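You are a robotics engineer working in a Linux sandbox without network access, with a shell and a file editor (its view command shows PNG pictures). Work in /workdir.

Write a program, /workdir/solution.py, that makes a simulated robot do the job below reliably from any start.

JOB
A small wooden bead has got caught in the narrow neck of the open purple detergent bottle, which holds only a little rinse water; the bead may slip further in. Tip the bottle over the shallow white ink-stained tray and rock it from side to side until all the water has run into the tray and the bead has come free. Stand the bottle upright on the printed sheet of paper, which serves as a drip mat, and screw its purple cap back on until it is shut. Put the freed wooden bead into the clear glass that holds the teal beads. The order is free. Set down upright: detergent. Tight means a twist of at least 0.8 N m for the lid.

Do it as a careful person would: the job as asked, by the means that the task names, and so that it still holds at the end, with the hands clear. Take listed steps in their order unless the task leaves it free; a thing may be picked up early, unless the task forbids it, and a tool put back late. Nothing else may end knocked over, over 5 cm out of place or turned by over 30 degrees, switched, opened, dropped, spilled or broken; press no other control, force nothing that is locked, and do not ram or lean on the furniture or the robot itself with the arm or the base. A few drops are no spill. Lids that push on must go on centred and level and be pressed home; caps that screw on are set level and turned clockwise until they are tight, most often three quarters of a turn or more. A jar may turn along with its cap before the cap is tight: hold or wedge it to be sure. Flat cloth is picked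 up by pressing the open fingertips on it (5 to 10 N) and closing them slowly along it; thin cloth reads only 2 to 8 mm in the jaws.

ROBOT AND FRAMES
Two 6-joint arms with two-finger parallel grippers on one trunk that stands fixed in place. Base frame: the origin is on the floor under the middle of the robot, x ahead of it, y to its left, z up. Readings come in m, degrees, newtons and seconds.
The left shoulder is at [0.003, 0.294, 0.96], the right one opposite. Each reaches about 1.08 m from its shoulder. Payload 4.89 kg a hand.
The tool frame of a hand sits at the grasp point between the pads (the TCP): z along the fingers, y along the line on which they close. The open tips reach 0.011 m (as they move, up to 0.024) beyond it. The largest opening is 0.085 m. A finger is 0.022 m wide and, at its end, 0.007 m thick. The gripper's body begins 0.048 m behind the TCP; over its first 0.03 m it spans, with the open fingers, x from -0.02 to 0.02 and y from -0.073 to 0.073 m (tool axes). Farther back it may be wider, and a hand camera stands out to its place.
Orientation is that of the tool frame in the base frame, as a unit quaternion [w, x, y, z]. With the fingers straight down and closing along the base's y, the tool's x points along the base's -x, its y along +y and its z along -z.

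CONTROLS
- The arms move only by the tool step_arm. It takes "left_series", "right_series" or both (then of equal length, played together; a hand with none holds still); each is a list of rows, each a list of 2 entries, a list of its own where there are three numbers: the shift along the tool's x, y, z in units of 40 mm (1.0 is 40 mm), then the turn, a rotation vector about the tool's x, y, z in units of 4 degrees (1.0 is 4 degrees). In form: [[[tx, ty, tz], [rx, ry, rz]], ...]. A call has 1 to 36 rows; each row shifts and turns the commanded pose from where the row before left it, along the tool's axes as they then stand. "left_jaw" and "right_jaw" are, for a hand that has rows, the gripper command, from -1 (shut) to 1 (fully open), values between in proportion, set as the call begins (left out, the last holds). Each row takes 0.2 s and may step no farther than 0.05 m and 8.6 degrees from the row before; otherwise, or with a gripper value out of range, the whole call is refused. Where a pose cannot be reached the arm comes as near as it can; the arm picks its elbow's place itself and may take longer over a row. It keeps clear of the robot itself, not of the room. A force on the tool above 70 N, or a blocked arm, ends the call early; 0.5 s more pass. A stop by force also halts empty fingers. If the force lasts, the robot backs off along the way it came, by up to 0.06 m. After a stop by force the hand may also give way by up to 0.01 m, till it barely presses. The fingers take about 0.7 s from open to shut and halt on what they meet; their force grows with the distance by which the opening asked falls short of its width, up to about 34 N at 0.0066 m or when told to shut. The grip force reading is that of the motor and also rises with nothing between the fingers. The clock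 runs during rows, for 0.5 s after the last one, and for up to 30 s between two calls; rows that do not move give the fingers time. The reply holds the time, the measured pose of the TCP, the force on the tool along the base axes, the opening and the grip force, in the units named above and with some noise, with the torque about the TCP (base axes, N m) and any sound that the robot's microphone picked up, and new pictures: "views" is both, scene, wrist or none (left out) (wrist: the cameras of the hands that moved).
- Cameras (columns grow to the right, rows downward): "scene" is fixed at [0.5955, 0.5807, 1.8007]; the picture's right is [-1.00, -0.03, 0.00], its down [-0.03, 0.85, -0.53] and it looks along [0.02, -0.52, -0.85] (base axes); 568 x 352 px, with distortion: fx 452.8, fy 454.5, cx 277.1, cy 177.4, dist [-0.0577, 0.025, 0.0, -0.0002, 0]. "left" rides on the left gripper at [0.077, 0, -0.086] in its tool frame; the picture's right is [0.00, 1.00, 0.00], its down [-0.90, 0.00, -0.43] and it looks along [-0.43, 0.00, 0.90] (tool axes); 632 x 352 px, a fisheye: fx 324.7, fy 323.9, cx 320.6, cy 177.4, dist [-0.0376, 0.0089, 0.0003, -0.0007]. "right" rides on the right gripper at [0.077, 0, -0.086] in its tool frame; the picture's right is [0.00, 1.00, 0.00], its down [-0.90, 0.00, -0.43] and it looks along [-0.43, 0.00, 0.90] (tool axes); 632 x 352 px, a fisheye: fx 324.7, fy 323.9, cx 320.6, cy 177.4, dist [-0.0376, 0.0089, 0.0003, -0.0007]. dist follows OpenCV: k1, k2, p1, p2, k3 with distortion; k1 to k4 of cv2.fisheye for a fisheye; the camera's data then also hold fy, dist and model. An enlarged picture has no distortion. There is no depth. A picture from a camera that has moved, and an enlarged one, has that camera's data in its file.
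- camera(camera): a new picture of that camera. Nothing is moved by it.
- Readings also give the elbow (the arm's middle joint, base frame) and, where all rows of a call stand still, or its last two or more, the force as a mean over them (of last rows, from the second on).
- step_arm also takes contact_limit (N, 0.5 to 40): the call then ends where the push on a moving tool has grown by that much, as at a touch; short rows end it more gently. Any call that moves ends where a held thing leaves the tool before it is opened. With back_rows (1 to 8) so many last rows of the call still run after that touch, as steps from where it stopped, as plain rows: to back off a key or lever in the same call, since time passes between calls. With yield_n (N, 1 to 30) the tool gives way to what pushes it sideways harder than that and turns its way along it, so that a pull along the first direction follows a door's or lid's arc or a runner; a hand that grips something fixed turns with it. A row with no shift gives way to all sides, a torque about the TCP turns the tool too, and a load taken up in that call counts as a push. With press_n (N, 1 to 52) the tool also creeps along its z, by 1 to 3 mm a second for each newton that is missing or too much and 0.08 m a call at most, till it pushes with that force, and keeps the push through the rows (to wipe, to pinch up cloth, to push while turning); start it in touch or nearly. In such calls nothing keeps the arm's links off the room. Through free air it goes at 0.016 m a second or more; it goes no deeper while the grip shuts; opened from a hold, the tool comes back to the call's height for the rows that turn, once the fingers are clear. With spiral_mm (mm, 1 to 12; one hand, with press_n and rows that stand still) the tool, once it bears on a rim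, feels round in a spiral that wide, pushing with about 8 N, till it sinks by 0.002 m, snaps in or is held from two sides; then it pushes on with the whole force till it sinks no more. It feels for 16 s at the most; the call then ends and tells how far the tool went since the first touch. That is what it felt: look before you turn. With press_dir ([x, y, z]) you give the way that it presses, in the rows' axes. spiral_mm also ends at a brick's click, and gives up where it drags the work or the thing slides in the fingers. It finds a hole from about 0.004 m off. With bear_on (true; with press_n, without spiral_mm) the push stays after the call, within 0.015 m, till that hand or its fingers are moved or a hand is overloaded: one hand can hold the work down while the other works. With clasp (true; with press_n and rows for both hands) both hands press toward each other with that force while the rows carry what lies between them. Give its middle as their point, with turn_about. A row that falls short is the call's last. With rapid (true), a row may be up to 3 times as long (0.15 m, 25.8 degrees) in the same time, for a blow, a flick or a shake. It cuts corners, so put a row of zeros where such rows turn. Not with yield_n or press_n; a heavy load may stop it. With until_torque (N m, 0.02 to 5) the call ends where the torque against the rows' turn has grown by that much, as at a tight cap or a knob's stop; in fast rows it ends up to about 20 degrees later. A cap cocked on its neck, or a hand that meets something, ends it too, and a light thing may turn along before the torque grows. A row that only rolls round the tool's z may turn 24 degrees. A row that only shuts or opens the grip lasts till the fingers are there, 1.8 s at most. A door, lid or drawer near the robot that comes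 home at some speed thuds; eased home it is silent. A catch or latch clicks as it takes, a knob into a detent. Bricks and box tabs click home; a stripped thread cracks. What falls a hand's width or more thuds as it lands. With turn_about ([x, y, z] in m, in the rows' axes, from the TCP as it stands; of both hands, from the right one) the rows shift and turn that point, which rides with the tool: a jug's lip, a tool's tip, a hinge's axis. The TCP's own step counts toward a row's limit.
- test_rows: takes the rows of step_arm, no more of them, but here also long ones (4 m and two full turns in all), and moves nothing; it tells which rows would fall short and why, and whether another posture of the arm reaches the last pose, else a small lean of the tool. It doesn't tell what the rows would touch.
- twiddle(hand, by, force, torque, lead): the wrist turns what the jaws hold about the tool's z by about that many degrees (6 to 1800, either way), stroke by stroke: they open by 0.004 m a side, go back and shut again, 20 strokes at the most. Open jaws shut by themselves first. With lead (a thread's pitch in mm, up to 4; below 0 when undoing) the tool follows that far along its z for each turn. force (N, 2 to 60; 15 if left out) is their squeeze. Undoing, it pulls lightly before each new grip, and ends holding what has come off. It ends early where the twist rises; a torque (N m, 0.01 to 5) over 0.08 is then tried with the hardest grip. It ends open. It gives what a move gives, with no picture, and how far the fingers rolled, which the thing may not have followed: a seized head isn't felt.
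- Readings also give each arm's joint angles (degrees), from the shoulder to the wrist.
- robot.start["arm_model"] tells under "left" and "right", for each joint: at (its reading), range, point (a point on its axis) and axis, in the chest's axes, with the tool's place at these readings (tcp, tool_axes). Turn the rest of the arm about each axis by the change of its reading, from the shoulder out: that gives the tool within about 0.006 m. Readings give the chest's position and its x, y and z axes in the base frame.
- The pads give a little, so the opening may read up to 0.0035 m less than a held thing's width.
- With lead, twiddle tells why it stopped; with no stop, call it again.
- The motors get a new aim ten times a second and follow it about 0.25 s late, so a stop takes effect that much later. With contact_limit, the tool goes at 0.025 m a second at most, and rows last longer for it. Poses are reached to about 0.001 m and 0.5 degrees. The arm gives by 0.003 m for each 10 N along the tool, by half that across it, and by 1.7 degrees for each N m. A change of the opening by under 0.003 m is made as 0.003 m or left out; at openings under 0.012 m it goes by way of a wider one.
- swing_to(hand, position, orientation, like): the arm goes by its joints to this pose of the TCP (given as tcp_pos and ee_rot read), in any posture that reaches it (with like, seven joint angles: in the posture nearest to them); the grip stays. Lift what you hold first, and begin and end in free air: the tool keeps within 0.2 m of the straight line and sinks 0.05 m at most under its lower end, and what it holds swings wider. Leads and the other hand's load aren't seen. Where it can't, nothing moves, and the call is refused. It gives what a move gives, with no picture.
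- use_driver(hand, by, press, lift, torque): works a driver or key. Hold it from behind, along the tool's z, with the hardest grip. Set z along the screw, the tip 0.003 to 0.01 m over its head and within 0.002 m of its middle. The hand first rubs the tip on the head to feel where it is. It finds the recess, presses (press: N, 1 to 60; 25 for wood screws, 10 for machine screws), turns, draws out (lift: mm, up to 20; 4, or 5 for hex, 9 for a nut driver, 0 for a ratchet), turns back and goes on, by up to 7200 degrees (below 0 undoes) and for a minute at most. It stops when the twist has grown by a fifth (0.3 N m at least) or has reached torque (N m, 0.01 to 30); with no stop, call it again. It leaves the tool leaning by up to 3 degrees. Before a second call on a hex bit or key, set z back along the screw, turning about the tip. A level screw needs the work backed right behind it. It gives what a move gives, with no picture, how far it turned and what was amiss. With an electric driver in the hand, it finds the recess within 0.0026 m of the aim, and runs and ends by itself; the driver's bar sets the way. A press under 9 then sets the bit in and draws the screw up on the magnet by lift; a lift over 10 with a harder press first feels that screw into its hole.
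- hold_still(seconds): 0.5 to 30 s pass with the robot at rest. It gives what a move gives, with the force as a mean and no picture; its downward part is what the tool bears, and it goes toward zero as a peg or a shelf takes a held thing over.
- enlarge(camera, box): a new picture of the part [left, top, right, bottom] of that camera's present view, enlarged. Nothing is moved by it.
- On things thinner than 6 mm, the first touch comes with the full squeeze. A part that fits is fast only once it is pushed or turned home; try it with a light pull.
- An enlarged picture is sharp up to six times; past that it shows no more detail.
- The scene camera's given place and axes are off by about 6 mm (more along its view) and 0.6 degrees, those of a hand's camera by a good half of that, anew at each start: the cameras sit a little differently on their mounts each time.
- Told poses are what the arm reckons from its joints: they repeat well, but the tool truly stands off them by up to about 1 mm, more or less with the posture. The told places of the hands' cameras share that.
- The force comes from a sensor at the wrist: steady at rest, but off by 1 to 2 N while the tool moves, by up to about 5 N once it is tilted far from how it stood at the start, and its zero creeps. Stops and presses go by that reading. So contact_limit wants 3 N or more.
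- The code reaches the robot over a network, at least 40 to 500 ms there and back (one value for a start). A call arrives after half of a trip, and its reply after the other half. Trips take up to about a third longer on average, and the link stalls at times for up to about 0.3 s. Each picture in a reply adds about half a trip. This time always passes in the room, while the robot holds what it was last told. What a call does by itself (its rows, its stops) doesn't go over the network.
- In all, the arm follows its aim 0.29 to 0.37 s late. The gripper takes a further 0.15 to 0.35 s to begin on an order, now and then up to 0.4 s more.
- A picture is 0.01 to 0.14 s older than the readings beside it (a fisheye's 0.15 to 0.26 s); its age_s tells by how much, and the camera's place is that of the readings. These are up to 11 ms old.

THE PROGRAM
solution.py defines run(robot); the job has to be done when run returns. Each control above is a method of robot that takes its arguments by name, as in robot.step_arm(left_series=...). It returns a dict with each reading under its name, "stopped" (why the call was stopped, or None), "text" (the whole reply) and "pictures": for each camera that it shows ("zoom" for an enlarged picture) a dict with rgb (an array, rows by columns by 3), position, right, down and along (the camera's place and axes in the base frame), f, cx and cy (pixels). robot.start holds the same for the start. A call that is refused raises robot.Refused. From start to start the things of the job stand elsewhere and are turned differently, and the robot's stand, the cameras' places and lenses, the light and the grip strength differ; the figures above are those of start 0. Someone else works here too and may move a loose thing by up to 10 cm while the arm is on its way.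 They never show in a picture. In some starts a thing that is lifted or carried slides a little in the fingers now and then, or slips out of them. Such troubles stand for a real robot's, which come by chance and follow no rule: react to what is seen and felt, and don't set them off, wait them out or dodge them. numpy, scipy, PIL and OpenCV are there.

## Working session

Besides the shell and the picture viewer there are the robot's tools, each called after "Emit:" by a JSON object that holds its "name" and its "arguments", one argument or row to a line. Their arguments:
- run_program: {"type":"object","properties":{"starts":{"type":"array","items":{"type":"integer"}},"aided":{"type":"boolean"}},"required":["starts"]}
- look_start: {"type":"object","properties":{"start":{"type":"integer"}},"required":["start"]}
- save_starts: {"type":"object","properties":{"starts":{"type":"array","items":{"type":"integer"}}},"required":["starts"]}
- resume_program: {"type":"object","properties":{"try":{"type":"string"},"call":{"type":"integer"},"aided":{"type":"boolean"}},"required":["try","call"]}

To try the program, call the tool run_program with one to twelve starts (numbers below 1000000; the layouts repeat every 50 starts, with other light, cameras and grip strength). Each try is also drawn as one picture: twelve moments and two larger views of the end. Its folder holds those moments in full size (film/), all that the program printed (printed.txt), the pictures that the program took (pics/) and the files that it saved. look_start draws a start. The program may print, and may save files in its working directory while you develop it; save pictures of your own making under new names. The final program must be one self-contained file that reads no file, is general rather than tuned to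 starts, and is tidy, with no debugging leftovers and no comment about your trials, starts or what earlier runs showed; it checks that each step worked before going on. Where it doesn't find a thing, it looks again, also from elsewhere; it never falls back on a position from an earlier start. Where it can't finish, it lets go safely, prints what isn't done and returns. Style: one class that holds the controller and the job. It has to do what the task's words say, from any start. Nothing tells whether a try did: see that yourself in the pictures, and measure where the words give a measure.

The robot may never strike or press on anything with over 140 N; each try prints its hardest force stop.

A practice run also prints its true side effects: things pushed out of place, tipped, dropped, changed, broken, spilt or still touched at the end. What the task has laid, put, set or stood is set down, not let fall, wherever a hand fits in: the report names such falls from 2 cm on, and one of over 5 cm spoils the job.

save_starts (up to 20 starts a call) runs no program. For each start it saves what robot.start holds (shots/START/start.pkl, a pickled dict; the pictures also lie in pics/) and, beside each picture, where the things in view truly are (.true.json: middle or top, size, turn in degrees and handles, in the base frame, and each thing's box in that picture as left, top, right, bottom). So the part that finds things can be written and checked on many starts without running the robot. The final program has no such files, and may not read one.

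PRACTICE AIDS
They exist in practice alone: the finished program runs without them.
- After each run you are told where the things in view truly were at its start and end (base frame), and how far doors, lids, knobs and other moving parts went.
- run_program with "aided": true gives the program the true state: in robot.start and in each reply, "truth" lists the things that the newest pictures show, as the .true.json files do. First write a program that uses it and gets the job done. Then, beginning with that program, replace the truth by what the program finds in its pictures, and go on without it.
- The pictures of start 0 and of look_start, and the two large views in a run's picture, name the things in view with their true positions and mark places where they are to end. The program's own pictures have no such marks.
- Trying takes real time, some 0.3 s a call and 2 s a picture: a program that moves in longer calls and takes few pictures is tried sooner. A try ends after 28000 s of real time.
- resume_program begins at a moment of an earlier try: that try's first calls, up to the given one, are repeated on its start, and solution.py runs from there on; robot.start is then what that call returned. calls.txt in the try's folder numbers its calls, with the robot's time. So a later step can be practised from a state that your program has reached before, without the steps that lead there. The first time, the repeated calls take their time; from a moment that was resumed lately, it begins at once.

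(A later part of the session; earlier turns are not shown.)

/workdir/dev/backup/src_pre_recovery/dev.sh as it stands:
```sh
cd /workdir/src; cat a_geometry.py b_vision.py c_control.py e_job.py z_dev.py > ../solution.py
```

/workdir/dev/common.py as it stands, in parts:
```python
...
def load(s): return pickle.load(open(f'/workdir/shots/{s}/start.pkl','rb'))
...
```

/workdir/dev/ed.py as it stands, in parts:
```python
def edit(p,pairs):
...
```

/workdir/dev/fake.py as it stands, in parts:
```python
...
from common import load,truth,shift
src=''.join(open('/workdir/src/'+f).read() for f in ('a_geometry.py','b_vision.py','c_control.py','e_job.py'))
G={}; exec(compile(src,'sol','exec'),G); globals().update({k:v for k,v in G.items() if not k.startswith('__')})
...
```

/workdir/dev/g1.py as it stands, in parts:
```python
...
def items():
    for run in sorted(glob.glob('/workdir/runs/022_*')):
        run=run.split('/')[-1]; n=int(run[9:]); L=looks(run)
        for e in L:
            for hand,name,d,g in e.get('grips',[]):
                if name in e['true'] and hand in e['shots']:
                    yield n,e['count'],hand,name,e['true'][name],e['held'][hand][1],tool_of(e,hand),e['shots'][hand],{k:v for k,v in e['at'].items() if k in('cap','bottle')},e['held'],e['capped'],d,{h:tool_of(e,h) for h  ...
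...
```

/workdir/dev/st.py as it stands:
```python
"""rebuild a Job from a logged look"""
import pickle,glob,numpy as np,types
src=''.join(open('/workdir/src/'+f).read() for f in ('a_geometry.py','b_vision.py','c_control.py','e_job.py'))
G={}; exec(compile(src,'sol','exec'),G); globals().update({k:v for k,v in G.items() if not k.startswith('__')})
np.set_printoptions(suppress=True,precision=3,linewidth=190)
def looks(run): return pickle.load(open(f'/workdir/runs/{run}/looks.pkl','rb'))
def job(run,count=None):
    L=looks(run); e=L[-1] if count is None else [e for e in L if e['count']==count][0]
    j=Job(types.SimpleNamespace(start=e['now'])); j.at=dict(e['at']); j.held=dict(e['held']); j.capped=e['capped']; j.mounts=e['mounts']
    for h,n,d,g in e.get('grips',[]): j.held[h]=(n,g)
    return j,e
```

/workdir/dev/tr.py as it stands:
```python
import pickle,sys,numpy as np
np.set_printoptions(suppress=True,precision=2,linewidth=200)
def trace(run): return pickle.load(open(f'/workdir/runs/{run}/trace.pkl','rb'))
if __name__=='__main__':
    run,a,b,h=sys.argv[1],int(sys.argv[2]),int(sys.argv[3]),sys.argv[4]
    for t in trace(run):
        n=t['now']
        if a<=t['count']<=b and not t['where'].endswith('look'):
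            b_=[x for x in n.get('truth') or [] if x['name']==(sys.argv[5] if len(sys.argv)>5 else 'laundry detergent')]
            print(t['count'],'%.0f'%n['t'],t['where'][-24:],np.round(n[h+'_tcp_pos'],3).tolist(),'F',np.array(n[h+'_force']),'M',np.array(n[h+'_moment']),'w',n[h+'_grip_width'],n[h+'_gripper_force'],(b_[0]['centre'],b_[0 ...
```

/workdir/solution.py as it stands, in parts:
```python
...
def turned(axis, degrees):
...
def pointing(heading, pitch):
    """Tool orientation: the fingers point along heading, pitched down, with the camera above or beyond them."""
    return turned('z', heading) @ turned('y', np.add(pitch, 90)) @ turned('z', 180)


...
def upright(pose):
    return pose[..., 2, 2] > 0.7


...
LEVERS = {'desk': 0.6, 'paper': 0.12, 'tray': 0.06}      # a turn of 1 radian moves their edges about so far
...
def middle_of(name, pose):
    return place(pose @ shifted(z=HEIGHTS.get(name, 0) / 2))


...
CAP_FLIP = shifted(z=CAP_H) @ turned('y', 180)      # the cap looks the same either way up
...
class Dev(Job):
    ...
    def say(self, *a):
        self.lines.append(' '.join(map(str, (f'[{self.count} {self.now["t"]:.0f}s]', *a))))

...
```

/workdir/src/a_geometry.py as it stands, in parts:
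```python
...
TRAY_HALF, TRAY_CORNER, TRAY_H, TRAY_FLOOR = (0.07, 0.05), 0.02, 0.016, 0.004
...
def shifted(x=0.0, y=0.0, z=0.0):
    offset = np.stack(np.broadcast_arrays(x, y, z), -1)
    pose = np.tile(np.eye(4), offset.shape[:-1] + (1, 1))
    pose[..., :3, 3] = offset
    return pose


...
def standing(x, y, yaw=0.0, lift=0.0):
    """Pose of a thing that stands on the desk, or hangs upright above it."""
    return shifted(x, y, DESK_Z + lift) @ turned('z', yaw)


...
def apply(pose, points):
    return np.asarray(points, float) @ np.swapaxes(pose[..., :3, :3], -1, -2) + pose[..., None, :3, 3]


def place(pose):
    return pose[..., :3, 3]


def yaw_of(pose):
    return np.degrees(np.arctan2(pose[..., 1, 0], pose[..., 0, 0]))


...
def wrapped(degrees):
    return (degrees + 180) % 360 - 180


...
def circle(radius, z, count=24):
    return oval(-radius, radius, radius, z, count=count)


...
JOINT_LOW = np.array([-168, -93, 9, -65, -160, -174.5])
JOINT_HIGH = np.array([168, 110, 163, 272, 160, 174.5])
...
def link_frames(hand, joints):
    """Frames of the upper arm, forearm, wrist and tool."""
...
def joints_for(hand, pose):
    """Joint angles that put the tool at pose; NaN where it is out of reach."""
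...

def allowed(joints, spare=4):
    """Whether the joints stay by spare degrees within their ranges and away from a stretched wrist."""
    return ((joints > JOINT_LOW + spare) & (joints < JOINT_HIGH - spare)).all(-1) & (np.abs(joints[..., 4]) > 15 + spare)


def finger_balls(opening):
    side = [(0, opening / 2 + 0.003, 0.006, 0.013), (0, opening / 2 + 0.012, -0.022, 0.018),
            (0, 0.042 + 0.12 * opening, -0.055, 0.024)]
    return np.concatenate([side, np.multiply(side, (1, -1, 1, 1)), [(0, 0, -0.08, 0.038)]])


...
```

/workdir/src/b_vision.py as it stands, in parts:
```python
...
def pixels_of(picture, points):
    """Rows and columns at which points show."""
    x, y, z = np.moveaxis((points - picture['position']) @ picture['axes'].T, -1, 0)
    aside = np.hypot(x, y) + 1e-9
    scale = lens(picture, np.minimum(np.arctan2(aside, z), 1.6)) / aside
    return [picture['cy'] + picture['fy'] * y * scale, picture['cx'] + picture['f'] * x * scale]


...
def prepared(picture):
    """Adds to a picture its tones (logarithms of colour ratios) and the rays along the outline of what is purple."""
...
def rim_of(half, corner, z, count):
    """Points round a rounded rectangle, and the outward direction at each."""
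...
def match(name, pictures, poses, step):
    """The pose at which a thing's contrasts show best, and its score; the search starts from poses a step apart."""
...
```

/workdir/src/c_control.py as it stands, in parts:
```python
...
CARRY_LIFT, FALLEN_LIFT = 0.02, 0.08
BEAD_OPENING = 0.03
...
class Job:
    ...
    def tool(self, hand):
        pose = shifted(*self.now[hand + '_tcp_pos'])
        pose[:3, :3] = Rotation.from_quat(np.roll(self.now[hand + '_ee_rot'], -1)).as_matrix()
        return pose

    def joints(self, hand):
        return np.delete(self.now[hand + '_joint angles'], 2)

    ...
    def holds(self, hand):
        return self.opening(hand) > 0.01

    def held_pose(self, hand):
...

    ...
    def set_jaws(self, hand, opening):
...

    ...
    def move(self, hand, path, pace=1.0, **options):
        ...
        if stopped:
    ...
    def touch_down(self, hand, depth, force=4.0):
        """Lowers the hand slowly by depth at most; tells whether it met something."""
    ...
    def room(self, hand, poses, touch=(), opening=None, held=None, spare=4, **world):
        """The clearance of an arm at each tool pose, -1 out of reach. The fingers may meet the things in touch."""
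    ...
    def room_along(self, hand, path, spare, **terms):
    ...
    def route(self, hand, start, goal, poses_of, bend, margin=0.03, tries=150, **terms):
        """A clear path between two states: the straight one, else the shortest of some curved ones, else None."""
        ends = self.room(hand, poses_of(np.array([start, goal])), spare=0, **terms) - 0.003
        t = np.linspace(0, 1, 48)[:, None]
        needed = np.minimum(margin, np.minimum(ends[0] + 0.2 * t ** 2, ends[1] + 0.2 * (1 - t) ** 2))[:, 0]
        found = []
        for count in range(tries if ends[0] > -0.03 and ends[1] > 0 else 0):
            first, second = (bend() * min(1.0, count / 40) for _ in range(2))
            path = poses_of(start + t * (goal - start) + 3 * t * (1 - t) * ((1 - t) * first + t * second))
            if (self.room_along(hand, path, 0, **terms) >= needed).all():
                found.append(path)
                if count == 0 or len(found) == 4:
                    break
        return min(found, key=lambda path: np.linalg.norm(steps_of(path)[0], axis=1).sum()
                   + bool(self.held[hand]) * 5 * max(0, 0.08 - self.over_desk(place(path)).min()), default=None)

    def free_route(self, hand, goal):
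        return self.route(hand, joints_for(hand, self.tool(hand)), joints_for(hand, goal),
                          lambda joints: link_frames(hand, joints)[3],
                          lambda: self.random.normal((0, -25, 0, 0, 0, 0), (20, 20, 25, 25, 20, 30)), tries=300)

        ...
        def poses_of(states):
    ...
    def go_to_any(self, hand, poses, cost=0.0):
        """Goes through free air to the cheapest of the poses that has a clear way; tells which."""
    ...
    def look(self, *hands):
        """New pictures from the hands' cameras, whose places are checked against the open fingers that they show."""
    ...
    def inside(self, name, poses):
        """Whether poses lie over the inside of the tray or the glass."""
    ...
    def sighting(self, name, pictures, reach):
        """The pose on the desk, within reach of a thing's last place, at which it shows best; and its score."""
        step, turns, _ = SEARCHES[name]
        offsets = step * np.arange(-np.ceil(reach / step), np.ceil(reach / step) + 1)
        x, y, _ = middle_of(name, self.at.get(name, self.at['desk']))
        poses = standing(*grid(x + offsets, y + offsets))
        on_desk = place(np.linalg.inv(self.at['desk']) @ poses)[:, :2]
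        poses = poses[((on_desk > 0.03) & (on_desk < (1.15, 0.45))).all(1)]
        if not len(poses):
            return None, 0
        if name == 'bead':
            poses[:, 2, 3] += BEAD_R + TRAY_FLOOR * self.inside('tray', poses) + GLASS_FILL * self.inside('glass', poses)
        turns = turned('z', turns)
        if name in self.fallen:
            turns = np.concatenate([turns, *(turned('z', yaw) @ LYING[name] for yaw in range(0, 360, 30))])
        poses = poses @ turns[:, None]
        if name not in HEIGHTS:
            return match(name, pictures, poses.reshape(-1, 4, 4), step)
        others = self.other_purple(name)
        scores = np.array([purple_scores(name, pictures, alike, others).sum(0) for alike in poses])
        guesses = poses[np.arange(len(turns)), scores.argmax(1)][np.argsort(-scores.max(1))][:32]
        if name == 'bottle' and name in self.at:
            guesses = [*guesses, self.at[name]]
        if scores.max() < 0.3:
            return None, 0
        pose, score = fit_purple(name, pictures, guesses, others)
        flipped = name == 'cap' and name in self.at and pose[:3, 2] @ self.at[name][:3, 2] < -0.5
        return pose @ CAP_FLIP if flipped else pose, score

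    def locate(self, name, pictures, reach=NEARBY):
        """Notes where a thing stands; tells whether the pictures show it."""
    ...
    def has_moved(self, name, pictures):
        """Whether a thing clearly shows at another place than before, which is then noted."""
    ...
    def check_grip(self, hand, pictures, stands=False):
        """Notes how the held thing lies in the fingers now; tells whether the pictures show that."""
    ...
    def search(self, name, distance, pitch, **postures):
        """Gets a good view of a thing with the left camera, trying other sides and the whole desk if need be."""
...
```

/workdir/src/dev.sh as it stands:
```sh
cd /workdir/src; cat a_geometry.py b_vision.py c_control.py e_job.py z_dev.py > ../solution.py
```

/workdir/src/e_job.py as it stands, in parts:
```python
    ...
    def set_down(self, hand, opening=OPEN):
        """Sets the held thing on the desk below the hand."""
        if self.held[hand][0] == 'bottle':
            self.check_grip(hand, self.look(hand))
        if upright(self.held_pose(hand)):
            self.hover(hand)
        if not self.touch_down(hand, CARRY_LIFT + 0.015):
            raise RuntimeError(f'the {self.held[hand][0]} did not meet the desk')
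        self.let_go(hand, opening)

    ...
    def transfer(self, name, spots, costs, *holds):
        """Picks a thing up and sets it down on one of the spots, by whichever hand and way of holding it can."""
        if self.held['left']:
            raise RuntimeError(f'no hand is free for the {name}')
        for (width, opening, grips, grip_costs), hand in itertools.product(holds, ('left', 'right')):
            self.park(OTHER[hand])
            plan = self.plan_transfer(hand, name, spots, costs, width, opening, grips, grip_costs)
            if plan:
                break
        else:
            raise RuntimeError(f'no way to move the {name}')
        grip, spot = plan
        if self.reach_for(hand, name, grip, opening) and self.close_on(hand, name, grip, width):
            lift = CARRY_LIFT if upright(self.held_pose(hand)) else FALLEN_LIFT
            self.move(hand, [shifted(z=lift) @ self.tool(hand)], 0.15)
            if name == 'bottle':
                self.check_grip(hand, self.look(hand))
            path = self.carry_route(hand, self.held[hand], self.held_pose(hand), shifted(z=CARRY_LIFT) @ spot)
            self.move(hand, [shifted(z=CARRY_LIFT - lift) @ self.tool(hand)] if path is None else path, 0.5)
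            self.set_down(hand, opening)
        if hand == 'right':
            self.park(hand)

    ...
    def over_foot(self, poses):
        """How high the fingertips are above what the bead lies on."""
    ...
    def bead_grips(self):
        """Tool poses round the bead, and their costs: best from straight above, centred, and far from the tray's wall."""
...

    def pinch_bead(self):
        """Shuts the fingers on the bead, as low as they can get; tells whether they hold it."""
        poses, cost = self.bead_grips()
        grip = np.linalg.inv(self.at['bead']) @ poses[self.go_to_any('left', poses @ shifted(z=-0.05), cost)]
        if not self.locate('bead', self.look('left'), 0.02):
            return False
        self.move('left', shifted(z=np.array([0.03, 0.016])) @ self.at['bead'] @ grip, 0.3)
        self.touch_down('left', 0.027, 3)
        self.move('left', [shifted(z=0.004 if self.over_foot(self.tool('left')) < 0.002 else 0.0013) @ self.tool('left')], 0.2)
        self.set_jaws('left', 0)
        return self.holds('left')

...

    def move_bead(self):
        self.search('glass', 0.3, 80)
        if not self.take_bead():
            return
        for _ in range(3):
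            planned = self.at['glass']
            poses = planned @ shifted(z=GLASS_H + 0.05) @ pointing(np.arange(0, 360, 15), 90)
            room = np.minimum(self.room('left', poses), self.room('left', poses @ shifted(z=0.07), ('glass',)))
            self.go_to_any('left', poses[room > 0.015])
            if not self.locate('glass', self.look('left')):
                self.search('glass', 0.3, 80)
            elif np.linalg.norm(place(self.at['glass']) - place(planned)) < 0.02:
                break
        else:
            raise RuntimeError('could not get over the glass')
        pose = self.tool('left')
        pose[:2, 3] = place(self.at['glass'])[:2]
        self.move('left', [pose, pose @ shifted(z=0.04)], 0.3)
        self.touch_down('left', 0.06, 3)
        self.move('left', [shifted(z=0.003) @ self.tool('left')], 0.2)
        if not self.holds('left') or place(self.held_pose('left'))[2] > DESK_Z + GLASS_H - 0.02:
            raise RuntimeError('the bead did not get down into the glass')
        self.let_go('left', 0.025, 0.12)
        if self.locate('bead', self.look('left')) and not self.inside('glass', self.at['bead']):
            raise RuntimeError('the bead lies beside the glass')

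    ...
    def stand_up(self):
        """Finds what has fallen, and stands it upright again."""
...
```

```bash
cd /workdir/dev; export OMP_NUM_THREADS=1; python3 - <<'EOF'
from tr import *
for t in trace('035_start1'):
    if 137<=t['count']<=156 or 262<=t['count']<=268:
        n=t['now']; b=[x for x in n.get('truth') or [] if x['name'] in('wooden bead','mixing tray')]
        if 'left_tcp_pos' in n: print(t['count'],t['where'][-26:],n['left_tcp_pos'],n['left_force'],n['left_grip_width'],[x['centre'] for x in b],(n['stopped'] or '')[:60])
EOF
```

```text
137 _bead/pinch_bead/go_to_any [0.5649, 0.2834, 0.8191] [0.3, -0.2, -0.2] 0.0303 [[0.592, 0.238, 0.748], [0.561, 0.284, 0.753]] 
139 bead/pinch_bead/pinch_bead [0.5647, 0.2826, 0.7848] [-0.5, -0.2, 0.0] 0.0303 [[0.592, 0.238, 0.748], [0.561, 0.284, 0.753]] 
140 bead/pinch_bead/touch_down [0.5649, 0.2829, 0.7791] [0.2, 0.1, 0.7] 0.0303 [[0.592, 0.238, 0.748], [0.561, 0.284, 0.753]] stopped in row 5 (left hand): the force on the tool changed 
141 bead/pinch_bead/pinch_bead [0.5649, 0.2827, 0.7802] [-0.3, -0.1, -0.3] 0.0303 [[0.592, 0.238, 0.748], [0.561, 0.284, 0.753]] 
142 h_bead/pinch_bead/set_jaws [0.5653, 0.2829, 0.7849] [-0.3, -0.2, 0.8] 0.0 [[0.593, 0.242, 0.748], [0.563, 0.289, 0.752]] stopped in row 2 (left hand): the held thing left the tool; 
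143 ve_bead/take_bead/set_jaws [0.5652, 0.2829, 0.7853] [0.1, 0.0, 0.5] 0.0299 [[0.597, 0.252, 0.748], [0.568, 0.302, 0.753]] 
144 move_bead/take_bead [0.5651, 0.283, 0.8244] [-0.2, -0.3, -0.4] 0.0299 [[0.597, 0.252, 0.748], [0.569, 0.3, 0.753]] 
145 ve_bead/take_bead/set_jaws [0.5651, 0.283, 0.8244] [-0.4, -0.3, -0.8] 0.0299 [[0.597, 0.252, 0.748], [0.569, 0.3, 0.753]] 
146 bead/search/view/go_to_any [0.6061, 0.2847, 0.9014] [0.8, 0.0, -0.3] 0.0299 [[0.597, 0.252, 0.748], [0.569, 0.3, 0.753]] 
148 _bead/pinch_bead/go_to_any [0.572, 0.297, 0.8194] [0.4, -0.4, -0.2] 0.0299 [[0.597, 0.252, 0.748], [0.569, 0.3, 0.753]] 
150 bead/pinch_bead/pinch_bead [0.5727, 0.297, 0.785] [0.3, -0.5, -0.2] 0.0299 [[0.597, 0.252, 0.748], [0.569, 0.3, 0.753]] 
151 bead/pinch_bead/touch_down [0.5731, 0.2971, 0.7781] [0.4, -0.2, 0.1] 0.0299 [[0.597, 0.252, 0.748], [0.568, 0.3, 0.753]] stopped in row 6 (left hand): the force on the tool changed 
152 bead/pinch_bead/pinch_bead [0.5723, 0.2977, 0.7793] [-0.1, 0.1, 0.1] 0.0299 [[0.596, 0.253, 0.748], [0.568, 0.3, 0.753]] 
153 h_bead/pinch_bead/set_jaws [0.5731, 0.2974, 0.7847] [-1.1, -0.1, 12.6] 0.0 [[0.596, 0.253, 0.748], [0.569, 0.302, 0.752]] 
154 ve_bead/take_bead/set_jaws [0.5731, 0.2973, 0.7844] [0.1, -0.3, -0.7] 0.0299 [[0.596, 0.253, 0.748], [0.569, 0.302, 0.753]] 
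155 move_bead/take_bead [0.5723, 0.297, 0.8197] [0.0, -0.2, -1.0] 0.0299 [[0.596, 0.253, 0.748], [0.569, 0.302, 0.753]] 
156 ve_bead/take_bead/set_jaws [0.5723, 0.297, 0.8196] [-0.1, -0.2, -1.3] 0.0299 [[0.596, 0.253, 0.748], [0.569, 0.302, 0.753]] 
262 _bead/pinch_bead/go_to_any [0.5826, 0.3111, 0.8191] [0.2, -0.1, -0.7] 0.0299 [[0.601, 0.263, 0.748], [0.579, 0.316, 0.753]] 
264 bead/pinch_bead/pinch_bead [0.5843, 0.3079, 0.785] [0.2, 0.1, -0.4] 0.0299 [[0.601, 0.263, 0.748], [0.579, 0.316, 0.753]] 
265 bead/pinch_bead/touch_down [0.5842, 0.3078, 0.7674] [0.2, -0.1, 0.5] 0.0299 [[0.6, 0.264, 0.748], [0.578, 0.317, 0.752]] stopped in row 11 (left hand): the force on the tool changed
266 bead/pinch_bead/pinch_bead [0.5843, 0.3079, 0.7714] [0.0, -0.1, -0.5] 0.0299 [[0.6, 0.264, 0.748], [0.578, 0.317, 0.753]] 
267 h_bead/pinch_bead/set_jaws [0.5843, 0.3079, 0.7714] [0.5, -0.5, -0.4] 0.018 [[0.6, 0.264, 0.748], [0.577, 0.316, 0.753]] 
268 move_bead/take_bead [0.5842, 0.3086, 0.8114] [0.1, -0.3, -0.9] 0.018 [[0.6, 0.264, 0.748], [0.577, 0.317, 0.793]] 
```

```bash
cd /workdir/dev; export OMP_NUM_THREADS=1; cat > d3.py <<'EOF'
from st import *
import sys,cv2
run=sys.argv[1]; ims=[]
for e in looks(run):
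    for s in e.get('sightings',[]):
        if s[0]=='tray' and s[1]>.001 and s[3] is not None:
            tr=e['true']['tray']; TT=standing(*tr['centre'][:2],tr['yaw']); P=prepared(e['shots']['left'])
            print(e['count'],round(s[2],2),s[3].round()[:2],round(wrapped(2*(yaw_of(s[5])-tr['yaw']))/2),'true score',round(match('tray',[P],TT[None],.002)[1],2),end=' | ')
            if np.linalg.norm(s[3])>15 and s[2]>.3:
                im=P['rgb'].copy()
                for pose,col in ((s[5],(255,0,0)),):
                    r,c=pixels_of(P,apply(pose,rim_of(TRAY_HALF,TRAY_CORNER,TRAY_H,60)[0]))
                    for a,b in zip(r,c): cv2.circle(im,(int(b),int(a)),1,col,-1)
                ims.append(im)
if ims: cv2.imwrite('/tmp/o.png',np.hstack([ims[0],ims[-1]])[...,::-1])
EOF
python3 d3.py 035_start38
```

```text
4 0.58 [1. 4.] 1 true score 0.33 | 6 0.77 [-0.  2.] 1 true score 0.69 | 8 0.47 [ 2. -1.] 1 true score 0.45 | 26 0.45 [ 2. -2.] 0 true score 0.36 | 35 0.42 [ 1. -1.] 1 true score 0.4 | 42 0.35 [23.  2.] -89 true score 0.27 | 45 0.37 [-4. -1.] 0 true score 0.26 | 48 0.64 [-4. -1.] 0 true score 0.32 | 51 0.68 [-4. -1.] 0 true score 0.33 | 55 0.62 [-4. -1.] 0 true score 0.25 | 58 0.38 [23.  3.] -90 true score 0.23 | 61 0.39 [23.  3.] 90 true score 0.29 | 98 0.34 [-6. 10.] 1 true score 0.14 | 116 0.01 [ 131. -127.] -48 true score 0.0 | 135 0.4 [26.  0.] 89 true score 0.54 | 
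```

View /tmp/o.png

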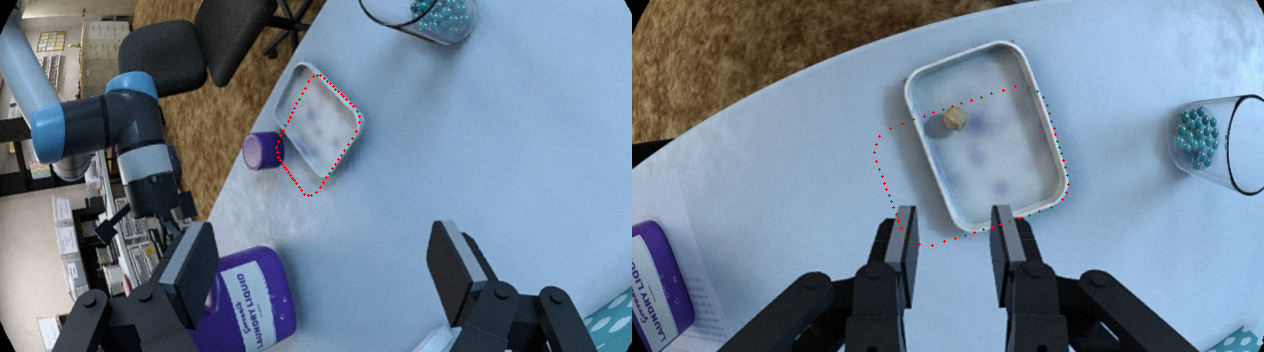

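```bash
cd /workdir/dev; export OMP_NUM_THREADS=1; cat > d4.py <<'EOF'
from st import *
from tr import trace
import sys,os
for run in sorted(os.path.basename(r) for p in sys.argv[1:] for r in glob.glob(f'/workdir/runs/{p}_*')):
    try: L=looks(run); T=trace(run)
    except Exception: continue
    for i,t in enumerate(T):
        if t['where'].endswith('seat_cap/touch_down'):
            e=[e for e in L if e['count']<t['count']][-1]; j,_=job(run,e['count']); j.now=T[i-1]['now']
            tru={x['name']:x for x in T[i-1]['now']['truth']}
            if 'lid' not in tru or 'laundry detergent' not in tru: continue
            b=tru['laundry detergent']; B=j.held_pose('right'); C=j.held_pose('left'); R=B[:3,:3]; Lt=j.tool('left')[:3,:3]
            eb=(place(B@shifted(z=.1415))-b['centre'])*1000; ec=(place(C@shifted(z=.02))-tru['lid']['centre'])*1000
            gap=(np.array(tru['lid']['centre'])-b['centre'])*1000
            s=T[i+1]; sp='spiral_mm' in s['args']
            mv=(np.array(s['now']['left_tcp_pos'])-t['now']['left_tcp_pos'])*1000 if sp else np.zeros(3)
            print(run,'bottle err(bottle frame)',(eb@R).round(1)[:2],'tilt',b.get('tilt'),'cap err(tool)',(ec@Lt).round(1)[:2],'gap(b)',(gap@R).round(1)[:2],'spiral',sp,(mv@R).round(1)[:2])
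EOF
python3 d4.py 030 031 032 034 035
```

```text
030_start1 bottle err(bottle frame) [1.9 0.6] tilt 0 cap err(tool) [-0.2  0.1] gap(b) [1.6 0.8] spiral True [ 0.  -5.8]
030_start12 bottle err(bottle frame) [0.4 0.6] tilt 0 cap err(tool) [1.7 1. ] gap(b) [ 0.4 -1.3] spiral True [-0.4  1.9]
030_start13 bottle err(bottle frame) [-0.1 -0.4] tilt 0 cap err(tool) [0.1 0.7] gap(b) [-0.8 -0.4] spiral False [0. 0.]
030_start16 bottle err(bottle frame) [ 0.2 -0.1] tilt 0 cap err(tool) [-1.  -0.1] gap(b) [-0.5  0.9] spiral False [0. 0.]
030_start19 bottle err(bottle frame) [-0.2 -2.3] tilt 0 cap err(tool) [ 0.5 -0. ] gap(b) [-0.1 -3. ] spiral True [-0.2  2. ]
030_start21 bottle err(bottle frame) [-0.4  0.7] tilt 0 cap err(tool) [2.1 0.3] gap(b) [ 0.7 -0.8] spiral True [-0.4  0.3]
030_start27 bottle err(bottle frame) [1.1 0.1] tilt 0 cap err(tool) [1.4 0.4] gap(b) [ 1.8 -0.9] spiral True [-1.8 -0. ]
030_start37 bottle err(bottle frame) [-0.   0.6] tilt 0 cap err(tool) [ 2.3 -0.3] gap(b) [ 1.8 -1. ] spiral True [-2.   0.1]
030_start38 bottle err(bottle frame) [-0.6 -0.2] tilt 0 cap err(tool) [ 0.6 -0.1] gap(b) [-0.5 -0.4] spiral False [0. 0.]
030_start7 bottle err(bottle frame) [ 0.4 -0.7] tilt 0 cap err(tool) [ 2.2 -0.3] gap(b) [ 1.5 -3. ] spiral True [-1.6  1.4]
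031_start35 bottle err(bottle frame) [-0.  -0.1] tilt 0 cap err(tool) [2.3 0.2] gap(b) [ 1.7 -1.4] spiral True [-0.9  1.1]
032_start39 bottle err(bottle frame) [ 1.  -0.2] tilt 0 cap err(tool) [ 0.1 -0. ] gap(b) [ 1. -1.] spiral True [-5.1 -3.8]
034_start16 bottle err(bottle frame) [-0.1  0.7] tilt 0 cap err(tool) [ 0.6 -0.1] gap(b) [0.7 0.7] spiral True [ 0.6 -4.6]
035_start1 bottle err(bottle frame) [2.1 0.1] tilt 0 cap err(tool) [-2.1  0.4] gap(b) [1.4 2.1] spiral True [-0.9 -2.1]
035_start11 bottle err(bottle frame) [-0.5  0.4] tilt 0 cap err(tool) [-0.   0.4] gap(b) [-0.7  0.9] spiral False [0. 0.]
035_start13 bottle err(bottle frame) [-0.5 -0.9] tilt 0 cap err(tool) [ 0.2 -0.2] gap(b) [-0.8 -1. ] spiral False [0. 0.]
035_start16 bottle err(bottle frame) [-1.2 -0.9] tilt 0 cap err(tool) [ 1.1 -0.1] gap(b) [-1.5 -2.4] spiral True [1.4 2. ]
035_start19 bottle err(bottle frame) [1.9 0.1] tilt 0 cap err(tool) [0.  0.2] gap(b) [2.  0.1] spiral True [-2.4  1.2]
035_start21 bottle err(bottle frame) [ 1.7 -0.9] tilt 0 cap err(tool) [0.2 0.6] gap(b) [ 1.6 -1.1] spiral True [-2.2  2. ]
035_start35 bottle err(bottle frame) [ 0.5 -0.5] tilt 0 cap err(tool) [0.4 1.2] gap(b) [-0.4 -0.9] spiral False [0. 0.]
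035_start37 bottle err(bottle frame) [-0.6  0.2] tilt 0 cap err(tool) [ 2.2 -0. ] gap(b) [ 0.5 -1.1] spiral True [-0.3  1. ]
035_start38 bottle err(bottle frame) [-0.9  0.3] tilt 0 cap err(tool) [ 1.4 -0.4] gap(b) [-0.6 -1.2] spiral True [-0.   0.5]
035_start39 bottle err(bottle frame) [1.7 0.4] tilt 0 cap err(tool) [-0.4  0.4] gap(b) [0.9 1.4] spiral False [0. 0.]
035_start7 bottle err(bottle frame) [ 0.8 -0.5] tilt 0 cap err(tool) [ 1.4 -0.8] gap(b) [ 2.6 -1.4] spiral True [-3.2  1.4]
```

```bash
cd /workdir/dev; export OMP_NUM_THREADS=1; python3 - <<'EOF'
from ed import edit
edit('a_geometry.py',[(('def allowed(joints, spare=4):','def finger_balls'),'''def slack(joints):
    """By how much the joints stay within their ranges and away from a stretched wrist."""
    return np.minimum(np.minimum(joints - JOINT_LOW, JOINT_HIGH - joints).min(-1), np.abs(joints[..., 4]) - 15)


def allowed(joints, spare=4):
    return slack(joints) > spare


''')])
edit('c_control.py',[
('''        ends = self.room(hand, poses_of(np.array([start, goal])), spare=0, **terms) - 0.003
''','''        ends = poses_of(np.array([start, goal]))
        spare = min(0, slack(joints_for(hand, ends[0])) - 1)
        first, last = self.room(hand, ends, spare=spare, **terms) - 0.003
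'''),
('np.minimum(ends[0] + 0.2 * t ** 2, ends[1] + 0.2 * (1 - t) ** 2)','np.minimum(first + 0.2 * t ** 2, last + 0.2 * (1 - t) ** 2)'),
('''        for count in range(tries if ends[0] > -0.03 and ends[1] > 0 else 0):
            first, second = (bend() * min(1.0, count / 40) for _ in range(2))
            path = poses_of(start + t * (goal - start) + 3 * t * (1 - t) * ((1 - t) * first + t * second))
            if (self.room_along(hand, path, 0, **terms) >= needed).all():
''','''        for count in range(tries if first > -1 and last > 0 else 0):
            early, late = (bend() * min(1.0, count / 40) for _ in range(2))
            path = poses_of(start + t * (goal - start) + 3 * t * (1 - t) * ((1 - t) * early + t * late))
            if (self.room_along(hand, path, spare, **terms) >= needed).all():
'''),
('''self.route(hand, joints_for(hand, self.tool(hand)), joints_for(hand, goal),
                          lambda joints: link_frames(hand, joints)[3],
''','''self.route(hand, self.joints(hand), joints_for(hand, goal), lambda joints: link_frames(hand, joints)[3],
'''),
('''            return match(name, pictures, poses.reshape(-1, 4, 4), step)
''','''            starts = [poses.reshape(-1, 4, 4)] + [self.at[name][None]] * (name in self.at)
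            return max((match(name, pictures, poses, step) for poses in starts), key=lambda fit: fit[1])
'''),
])
EOF
grep -n "def slack" -B3 -A12 ../src/a_geometry.py; cat ed.py
```

```text
216-    return np.degrees(np.stack([q1, q2, q3, q4, q5, q6], -1))
217-
218-
219:def slack(joints):
220-    """By how much the joints stay within their ranges and away from a stretched wrist."""
221-    return np.minimum(np.minimum(joints - JOINT_LOW, JOINT_HIGH - joints).min(-1), np.abs(joints[..., 4]) - 15)
222-
223-
224-def allowed(joints, spare=4):
225-    return slack(joints) > spare
226-
227-
228-def finger_balls(opening):
229-    side = [(0, opening / 2 + 0.003, 0.006, 0.013), (0, opening / 2 + 0.012, -0.022, 0.018),
230-            (0, 0.042 + 0.12 * opening, -0.055, 0.024)]
231-    return np.concatenate([side, np.multiply(side, (1, -1, 1, 1)), [(0, 0, -0.08, 0.038)]])
def edit(p,pairs):
    p='/workdir/src/'+p; s=open(p).read()
    for a,b in pairs:
        if isinstance(a,tuple):
            assert s.count(a[0])==1,(s.count(a[0]),a[0])
            i=s.index(a[0]); j=s.index(a[1],i+1); s=s[:i]+b+s[j:]
        else:
            assert s.count(a)==1,(s.count(a),a); s=s.replace(a,b)
    open(p,'w').write(s)
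```

```bash
cd /workdir/dev; export OMP_NUM_THREADS=1; python3 - <<'EOF'
from ed import edit
edit('c_control.py',[
('''            starts = [poses.reshape(-1, 4, 4)] + [self.at[name][None]] * (name in self.at)
            return max((match(name, pictures, poses, step) for poses in starts), key=lambda fit: fit[1])
''','''            fits = [match(name, pictures, poses.reshape(-1, 4, 4), step)]
            if name in LEVERS and name in self.at:
                fits.append(match(name, pictures, self.at[name][None], step))
            return max(fits, key=lambda fit: fit[1])
''')])
edit('e_job.py',[
(('    def pinch_bead(self):','    def move_bead(self):'),'''    def roll_bead(self):
        """Rolls the bead away from the tray's wall, under the shut fingertips."""
        x, y, _ = place(self.at['tray']) - place(self.at['bead'])
        heading = np.degrees(np.arctan2(y, x)) + (0 if self.inside('tray', self.at['bead']) else 180)
        away = shifted(*place(self.at['bead'])) @ turned('z', heading)
        self.move('left', [shifted(z=0.025) @ self.tool('left')], 0.3)
        self.set_jaws('left', 0)
        self.go_to_any('left', away @ shifted(-0.007, 0, 0.047) @ pointing((0, 180), 90))
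        if self.touch_down('left', 0.018, 3):
            self.move('left', [shifted(*0.028 * away[:2, 0], -0.001) @ self.tool('left')], 0.1)

    def pinch_bead(self):
        """Shuts the fingers on the bead, unless the tray's rim keeps them from it; tells whether they hold it."""
        poses, cost = self.bead_grips()
        grip = np.linalg.inv(self.at['bead']) @ poses[self.go_to_any('left', poses @ shifted(z=-0.05), cost)]
        if not self.locate('bead', self.look('left'), 0.02):
            return False
        self.move('left', shifted(z=np.array([0.03, 0.016])) @ self.at['bead'] @ grip, 0.3)
        self.touch_down('left', 0.027, 3)
        if self.over_foot(self.tool('left')) > 0.004:
            self.roll_bead()
            return False
        self.move('left', [shifted(z=0.0035) @ self.tool('left')], 0.2)
        self.set_jaws('left', 0)
        return self.holds('left')

    def take_bead(self):
        """Picks the bead up; tells False if it lies in the glass already."""
        for _ in range(8):
            self.set_jaws('left', BEAD_OPENING)
            pictures = self.search('bead', 0.25, 85)
            self.locate('tray', pictures)
            self.has_moved('glass', pictures)
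            if self.inside('glass', self.at['bead']):
                return False
            if self.pinch_bead():
                self.held['left'] = 'bead', np.linalg.inv(self.at['bead']) @ self.tool('left')
            self.move('left', [shifted(z=0.04) @ self.tool('left')], 0.3)
            if self.held['left']:
                return True
        raise RuntimeError('could not pick up the bead')

'''),
('''        if self.held[hand][0] == 'bottle':
            self.check_grip(hand, self.look(hand))
        if upright''','''        if self.held[hand][0] == 'bottle' and (hand == 'right' or 'bottle' in self.fallen):
            self.check_grip(hand, self.look(hand))
        if upright'''),
('''            lift = CARRY_LIFT if upright(self.held_pose(hand)) else FALLEN_LIFT
            self.move(hand, [shifted(z=lift) @ self.tool(hand)], 0.15)
            if name == 'bottle':
''','''            lift = CARRY_LIFT if upright(self.held_pose(hand)) else FALLEN_LIFT
            self.move(hand, [shifted(z=lift) @ self.tool(hand)], 0.15)
            if name == 'bottle' and name in self.fallen:
'''),
])
EOF
cat > mkx.py <<'EOF'
"""python3 mkx.py RUN COUNT 'code'  -> appends to solution.py a subclass that starts from the logged state"""
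import sys,pickle,numpy as np,os
run,count,code=sys.argv[1],int(sys.argv[2]),sys.argv[3]
L=pickle.load(open(f'/workdir/runs/{run}/looks.pkl','rb')); e=[e for e in L if e['count']>count][0]
os.system('sh /workdir/src/dev.sh')
at={k:v.tolist() for k,v in e['at'].items()}; held={h:(v and (v[0],v[1].tolist())) for h,v in e['held'].items()}; mounts={h:(float(v[0]),v[1].tolist()) for h,v in e['mounts'].items()}
body=''.join('        '+l+'\n' for l in code.split('\n'))
open('/workdir/solution.py','a').write(f'''

class X(Dev):
    def survey(self):
        self.at = {{k: np.array(v) for k, v in {at}.items()}}
        self.held = {{h: v and (v[0], np.array(v[1])) for h, v in {held}.items()}}
        self.mounts = {{h: (v[0], np.array(v[1])) for h, v in {mounts}.items()}}
        self.capped = {e['capped']}
{body}

def run(robot):
    X(robot).run()
''')
EOF
grep -n "" ../runs/035_start1/calls.txt | sed -n 128,140p | cut -c1-120; python3 - <<'EOF'
from tr import *
for t in trace('035_start1')[126:138]: print(t['count'],t['where'])
EOF
```

```text
128:128 319.4 s step_arm
129:129 319.5 s camera
130:130 319.7 s camera
131:131 326.3 s step_arm
132:132 332.6 s step_arm
133:133 332.7 s camera
134:134 335.2 s step_arm
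135:135 337.7 s step_arm
136:136 337.8 s camera
137:137 340.7 s step_arm
138:138 340.8 s camera
139:139 342.9 s step_arm
140:140 344.5 s step_arm
127 stand_on_paper/set_down/let_go/set_jaws
128 stand_on_paper/set_down/let_go
129 stand_on_paper/look/look
130 stand_on_paper/look/look
131 stand_on_paper/park/go_to_any
132 move_bead/search/view/go_to_any
133 move_bead/search/look/look
134 move_bead/take_bead/set_jaws
135 move_bead/take_bead/search/view/go_to_any
136 move_bead/take_bead/search/look/look
137 move_bead/take_bead/pinch_bead/pinch_bead/go_to_any
138 move_bead/take_bead/pinch_bead/pinch_bead/look/look
```

```bash
cd /workdir/dev; python3 mkx.py 035_start1 131 "self.move_bead(); self.clear_hands(); raise StopIteration('done')"; cd ..; python3 -c "import solution"; tail -14 solution.py | cut -c1-100
```

```text
    Dev(robot).run()


class X(Dev):
    def survey(self):
        self.at = {k: np.array(v) for k, v in {'robot': [[1.0, 0.0, 0.0, 0.0], [0.0, 1.0, 0.0, 0.0],
        self.held = {h: v and (v[0], np.array(v[1])) for h, v in {'left': None, 'right': None}.items
        self.mounts = {h: (v[0], np.array(v[1])) for h, v in {'left': (0.7822508811950684, [0.000446
        self.capped = True
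        self.move_bead(); self.clear_hands(); raise StopIteration('done')


def run(robot):
    X(robot).run()
```

Emit:
{"name": "resume_program", "arguments": {
  "try": "035_start1",
  "call": 131,
  "aided": true
}}

```text
start 1: the program ran to its end; ended at 401 s after 35 calls; force stops 0; side effects: none; picture: runs/036_start1/film.png
truly, at the start (base frame, m): laundry detergent middle [0.832, 0.126, 0.881], turned 161.0 degrees; mixing tray middle [0.592, 0.238, 0.748], turned 89.0 degrees; paper sheet middle [1.047, -0.177, 0.74], its own corners [[0.87, -0.187, 0.74], [1.012, -0.35, 0.74], [1.223, -0.167, 0.74], [1.081, -0.004, 0.74]], 100% lying open; wooden bead middle [0.841, 0.123, 0.99], turned 71.0 degrees; bead jar middle [0.635, 0.431, 0.786], turned 171.0 degrees
truly, at the end (base frame, m): laundry detergent middle [1.049, -0.179, 0.882], turned -141.0 degrees; mixing tray middle [0.592, 0.238, 0.748], turned 89.0 degrees; paper sheet middle [1.047, -0.177, 0.74], its own corners [[0.871, -0.187, 0.74], [1.012, -0.35, 0.74], [1.223, -0.167, 0.74], [1.081, -0.004, 0.74]], 100% lying open; wooden bead middle [0.63, 0.433, 0.766], turned -68.0 degrees; bead jar middle [0.635, 0.431, 0.786], turned 171.0 degrees
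truly, parts that move: paper suitcase lid turns from 0 (shut) to 100 (open) degrees: -0 at the start, -0 to -0 on the way, -0 at the end
CRASH StopIteration('done')
```

```bash
cd /workdir/dev; cat ../runs/036_start1/dev.txt | head -5; cat > d5.py <<'EOF'
from tr import *
import sys
for t in trace(sys.argv[1]):
    if 'roll_bead' in t['where'] or 'pinch_bead/touch' in t['where']:
        n=t['now']; b=[x for x in n.get('truth') or [] if x['name'] in('wooden bead','mixing tray')]
        if 'left_tcp_pos' in n: print(t['count'],t['where'][-26:],n['left_tcp_pos'],n['left_force'],n['left_grip_width'],[x['centre'] for x in b],(n['stopped'] or '')[:40])
EOF
python3 d5.py 036_start1
```

```text
[14 357s] pinch False [43. 32.] over 18.0 w 0.0 pitch 90
[24 377s] pinch True [34. 25.] over 4.0 w 0.019 pitch 90
[33 396s] clear_hands
[35 401s] Traceback (most recent call last):
  File "solution.py", line 1581, in run
9 bead/pinch_bead/touch_down [0.5644, 0.2831, 0.7794] [0.2, -0.2, 1.0] 0.0303 [[0.592, 0.238, 0.748], [0.561, 0.284, 0.753]] stopped in row 6 (left hand): the force 
10 _bead/pinch_bead/roll_bead [0.5645, 0.2832, 0.8039] [0.3, 0.4, -0.3] 0.0303 [[0.592, 0.238, 0.748], [0.561, 0.284, 0.753]] 
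11 ch_bead/roll_bead/set_jaws [0.5645, 0.2831, 0.8039] [0.0, -0.1, -0.1] 0.0 [[0.592, 0.238, 0.748], [0.561, 0.284, 0.753]] 
12 h_bead/roll_bead/go_to_any [0.5562, 0.2901, 0.7999] [0.0, -0.2, -0.2] 0.0 [[0.592, 0.238, 0.748], [0.561, 0.284, 0.753]] 
13 _bead/roll_bead/touch_down [0.5568, 0.2902, 0.7848] [-0.2, -0.1, 0.3] 0.0 [[0.592, 0.238, 0.748], [0.561, 0.284, 0.752]] stopped in row 9 (left hand): the force 
14 _bead/pinch_bead/roll_bead [0.5723, 0.2669, 0.785] [-0.1, 0.7, 2.4] 0.0 [[0.592, 0.238, 0.748], [0.568, 0.273, 0.752]] 
22 bead/pinch_bead/touch_down [0.5724, 0.2732, 0.7675] [0.4, 0.0, 0.1] 0.0299 [[0.592, 0.238, 0.748], [0.568, 0.273, 0.752]] stopped in row 11 (left hand): the force
```

```bash
cd /workdir/dev; python3 - <<'EOF'
from ed import edit
edit('e_job.py',[("self.over_foot(self.tool('left')) > 0.004:","self.over_foot(self.tool('left')) > 0.007:")])
EOF
cat > x_cap.py <<'EOF'


class X(Dev):
    def turn_cap_over(self):
        super().turn_cap_over()
        self.say('turned', self.true['cap']['centre'], self.true['cap'].get('tilt'), 'believed', middle_of('cap', self.at['cap']).round(3), self.at['cap'][:3, 2].round(2))

    def cap_stands(self):
        r = super().cap_stands()
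        self.say('stands', r, self.true['cap'].get('tilt'))
        return r

    def survey(self):
        super().survey()
        self.search('cap', .3, 80)
        self.at['cap'] = self.at['cap'] @ CAP_FLIP
        self.fallen.add('cap')
        try:
            for _ in range(4):
                if upright(self.at['cap']):
                    break
                self.turn_cap_over()
                self.search('cap', .36, 75)
            self.stand_up()
        except RuntimeError as e:
            print(e)
        raise StopIteration('done')


def run(robot):
    X(robot).run()
EOF
cd ..; sh src/dev.sh; cat dev/x_cap.py >> solution.py; python3 -c "import solution"
```

```text
(no output)
```

Emit:
{"name": "run_program", "arguments": {
  "starts": [0,2,3],
  "aided": true
}}

```text
start 0: the program ran to its end; ended at 244 s after 91 calls; force stops 0; side effects: none; picture: runs/037_start0/film.png
truly, at the start (base frame, m): laundry detergent middle [0.942, 0.075, 0.881], turned 33.0 degrees; mixing tray middle [0.811, 0.227, 0.748], turned -144.0 degrees; paper sheet middle [1.082, -0.283, 0.74], its own corners [[0.906, -0.293, 0.74], [1.047, -0.456, 0.74], [1.258, -0.273, 0.74], [1.116, -0.11, 0.74]], 100% lying open; wooden bead middle [0.933, 0.069, 0.99], turned -57.0 degrees; bead jar middle [0.484, 0.202, 0.786], turned 44.0 degrees
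truly, at the end (base frame, m): laundry detergent middle [0.942, 0.075, 0.881], turned 33.0 degrees; mixing tray middle [0.811, 0.227, 0.748], turned -144.0 degrees; paper sheet middle [1.082, -0.283, 0.74], its own corners [[0.906, -0.293, 0.74], [1.047, -0.456, 0.74], [1.258, -0.273, 0.74], [1.116, -0.11, 0.74]], 100% lying open; wooden bead middle [0.933, 0.069, 0.99], turned -57.0 degrees; bead jar middle [0.484, 0.202, 0.786], turned 44.0 degrees; lid middle [0.613, 0.156, 0.76], turned 56.0 degrees
CRASH StopIteration('done')

start 2: the program ran to its end; ended at 290 s after 103 calls; force stops 0; side effects: none; picture: runs/037_start2/film.png
truly, at the start (base frame, m): laundry detergent middle [0.844, 0.009, 0.881], turned -42.0 degrees; mixing tray middle [0.744, 0.147, 0.748], turned 31.0 degrees; paper sheet middle [1.011, -0.212, 0.74], its own corners [[0.835, -0.222, 0.74], [0.977, -0.385, 0.74], [1.187, -0.202, 0.74], [1.046, -0.039, 0.74]], 100% lying open; wooden bead middle [0.836, 0.016, 0.99], turned -132.0 degrees; bead jar middle [0.546, 0.438, 0.786], turned -160.0 degrees
truly, at the end (base frame, m): laundry detergent middle [0.844, 0.009, 0.881], turned -42.0 degrees; mixing tray middle [0.744, 0.147, 0.748], turned 31.0 degrees; paper sheet middle [1.011, -0.212, 0.74], its own corners [[0.835, -0.222, 0.74], [0.977, -0.385, 0.74], [1.187, -0.202, 0.74], [1.046, -0.039, 0.74]], 100% lying open; wooden bead middle [0.836, 0.016, 0.99], turned -132.0 degrees; bead jar middle [0.546, 0.438, 0.786], turned -160.0 degrees; lid middle [0.516, 0.251, 0.76], turned -142.0 degrees; keepsake box lid middle [0.82, 0.594, 0.828], turned -42.0 degrees; keepsake box middle [0.82, 0.594, 0.79], turned -42.0 degrees; cassette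 tape middle [0.297, 0.608, 0.765], turned -33.0 degrees
could not stand the cap up
CRASH StopIteration('done')

start 3: the program ran to its end; ended at 287 s after 100 calls; force stops 0; side effects: none; picture: runs/037_start3/film.png
truly, at the start (base frame, m): laundry detergent middle [0.9, 0.013, 0.881], turned -26.0 degrees; mixing tray middle [0.735, 0.176, 0.748], turned -39.0 degrees; paper sheet middle [1.011, -0.212, 0.74], its own corners [[0.835, -0.222, 0.74], [0.977, -0.385, 0.74], [1.187, -0.202, 0.74], [1.046, -0.039, 0.74]], 100% lying open; wooden bead middle [0.891, 0.018, 0.99], turned -116.0 degrees; bead jar middle [0.566, 0.125, 0.786], turned 161.0 degrees
truly, at the end (base frame, m): laundry detergent middle [0.9, 0.013, 0.881], turned -26.0 degrees; mixing tray middle [0.735, 0.176, 0.748], turned -39.0 degrees; paper sheet middle [1.011, -0.212, 0.74], its own corners [[0.835, -0.222, 0.74], [0.977, -0.385, 0.74], [1.187, -0.202, 0.74], [1.046, -0.039, 0.74]], 100% lying open; wooden bead middle [0.891, 0.018, 0.99], turned -116.0 degrees; bead jar middle [0.566, 0.125, 0.786], turned 161.0 degrees; lid middle [0.484, 0.339, 0.76], turned -166.0 degrees; keepsake box lid middle [0.82, 0.594, 0.828], turned -42.0 degrees; keepsake box middle [0.82, 0.594, 0.79], turned -42.0 degrees; cassette tape middle [0.297, 0.608, 0.765], turned -33.0 degrees
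could not stand the cap up
CRASH StopIteration('done')
```

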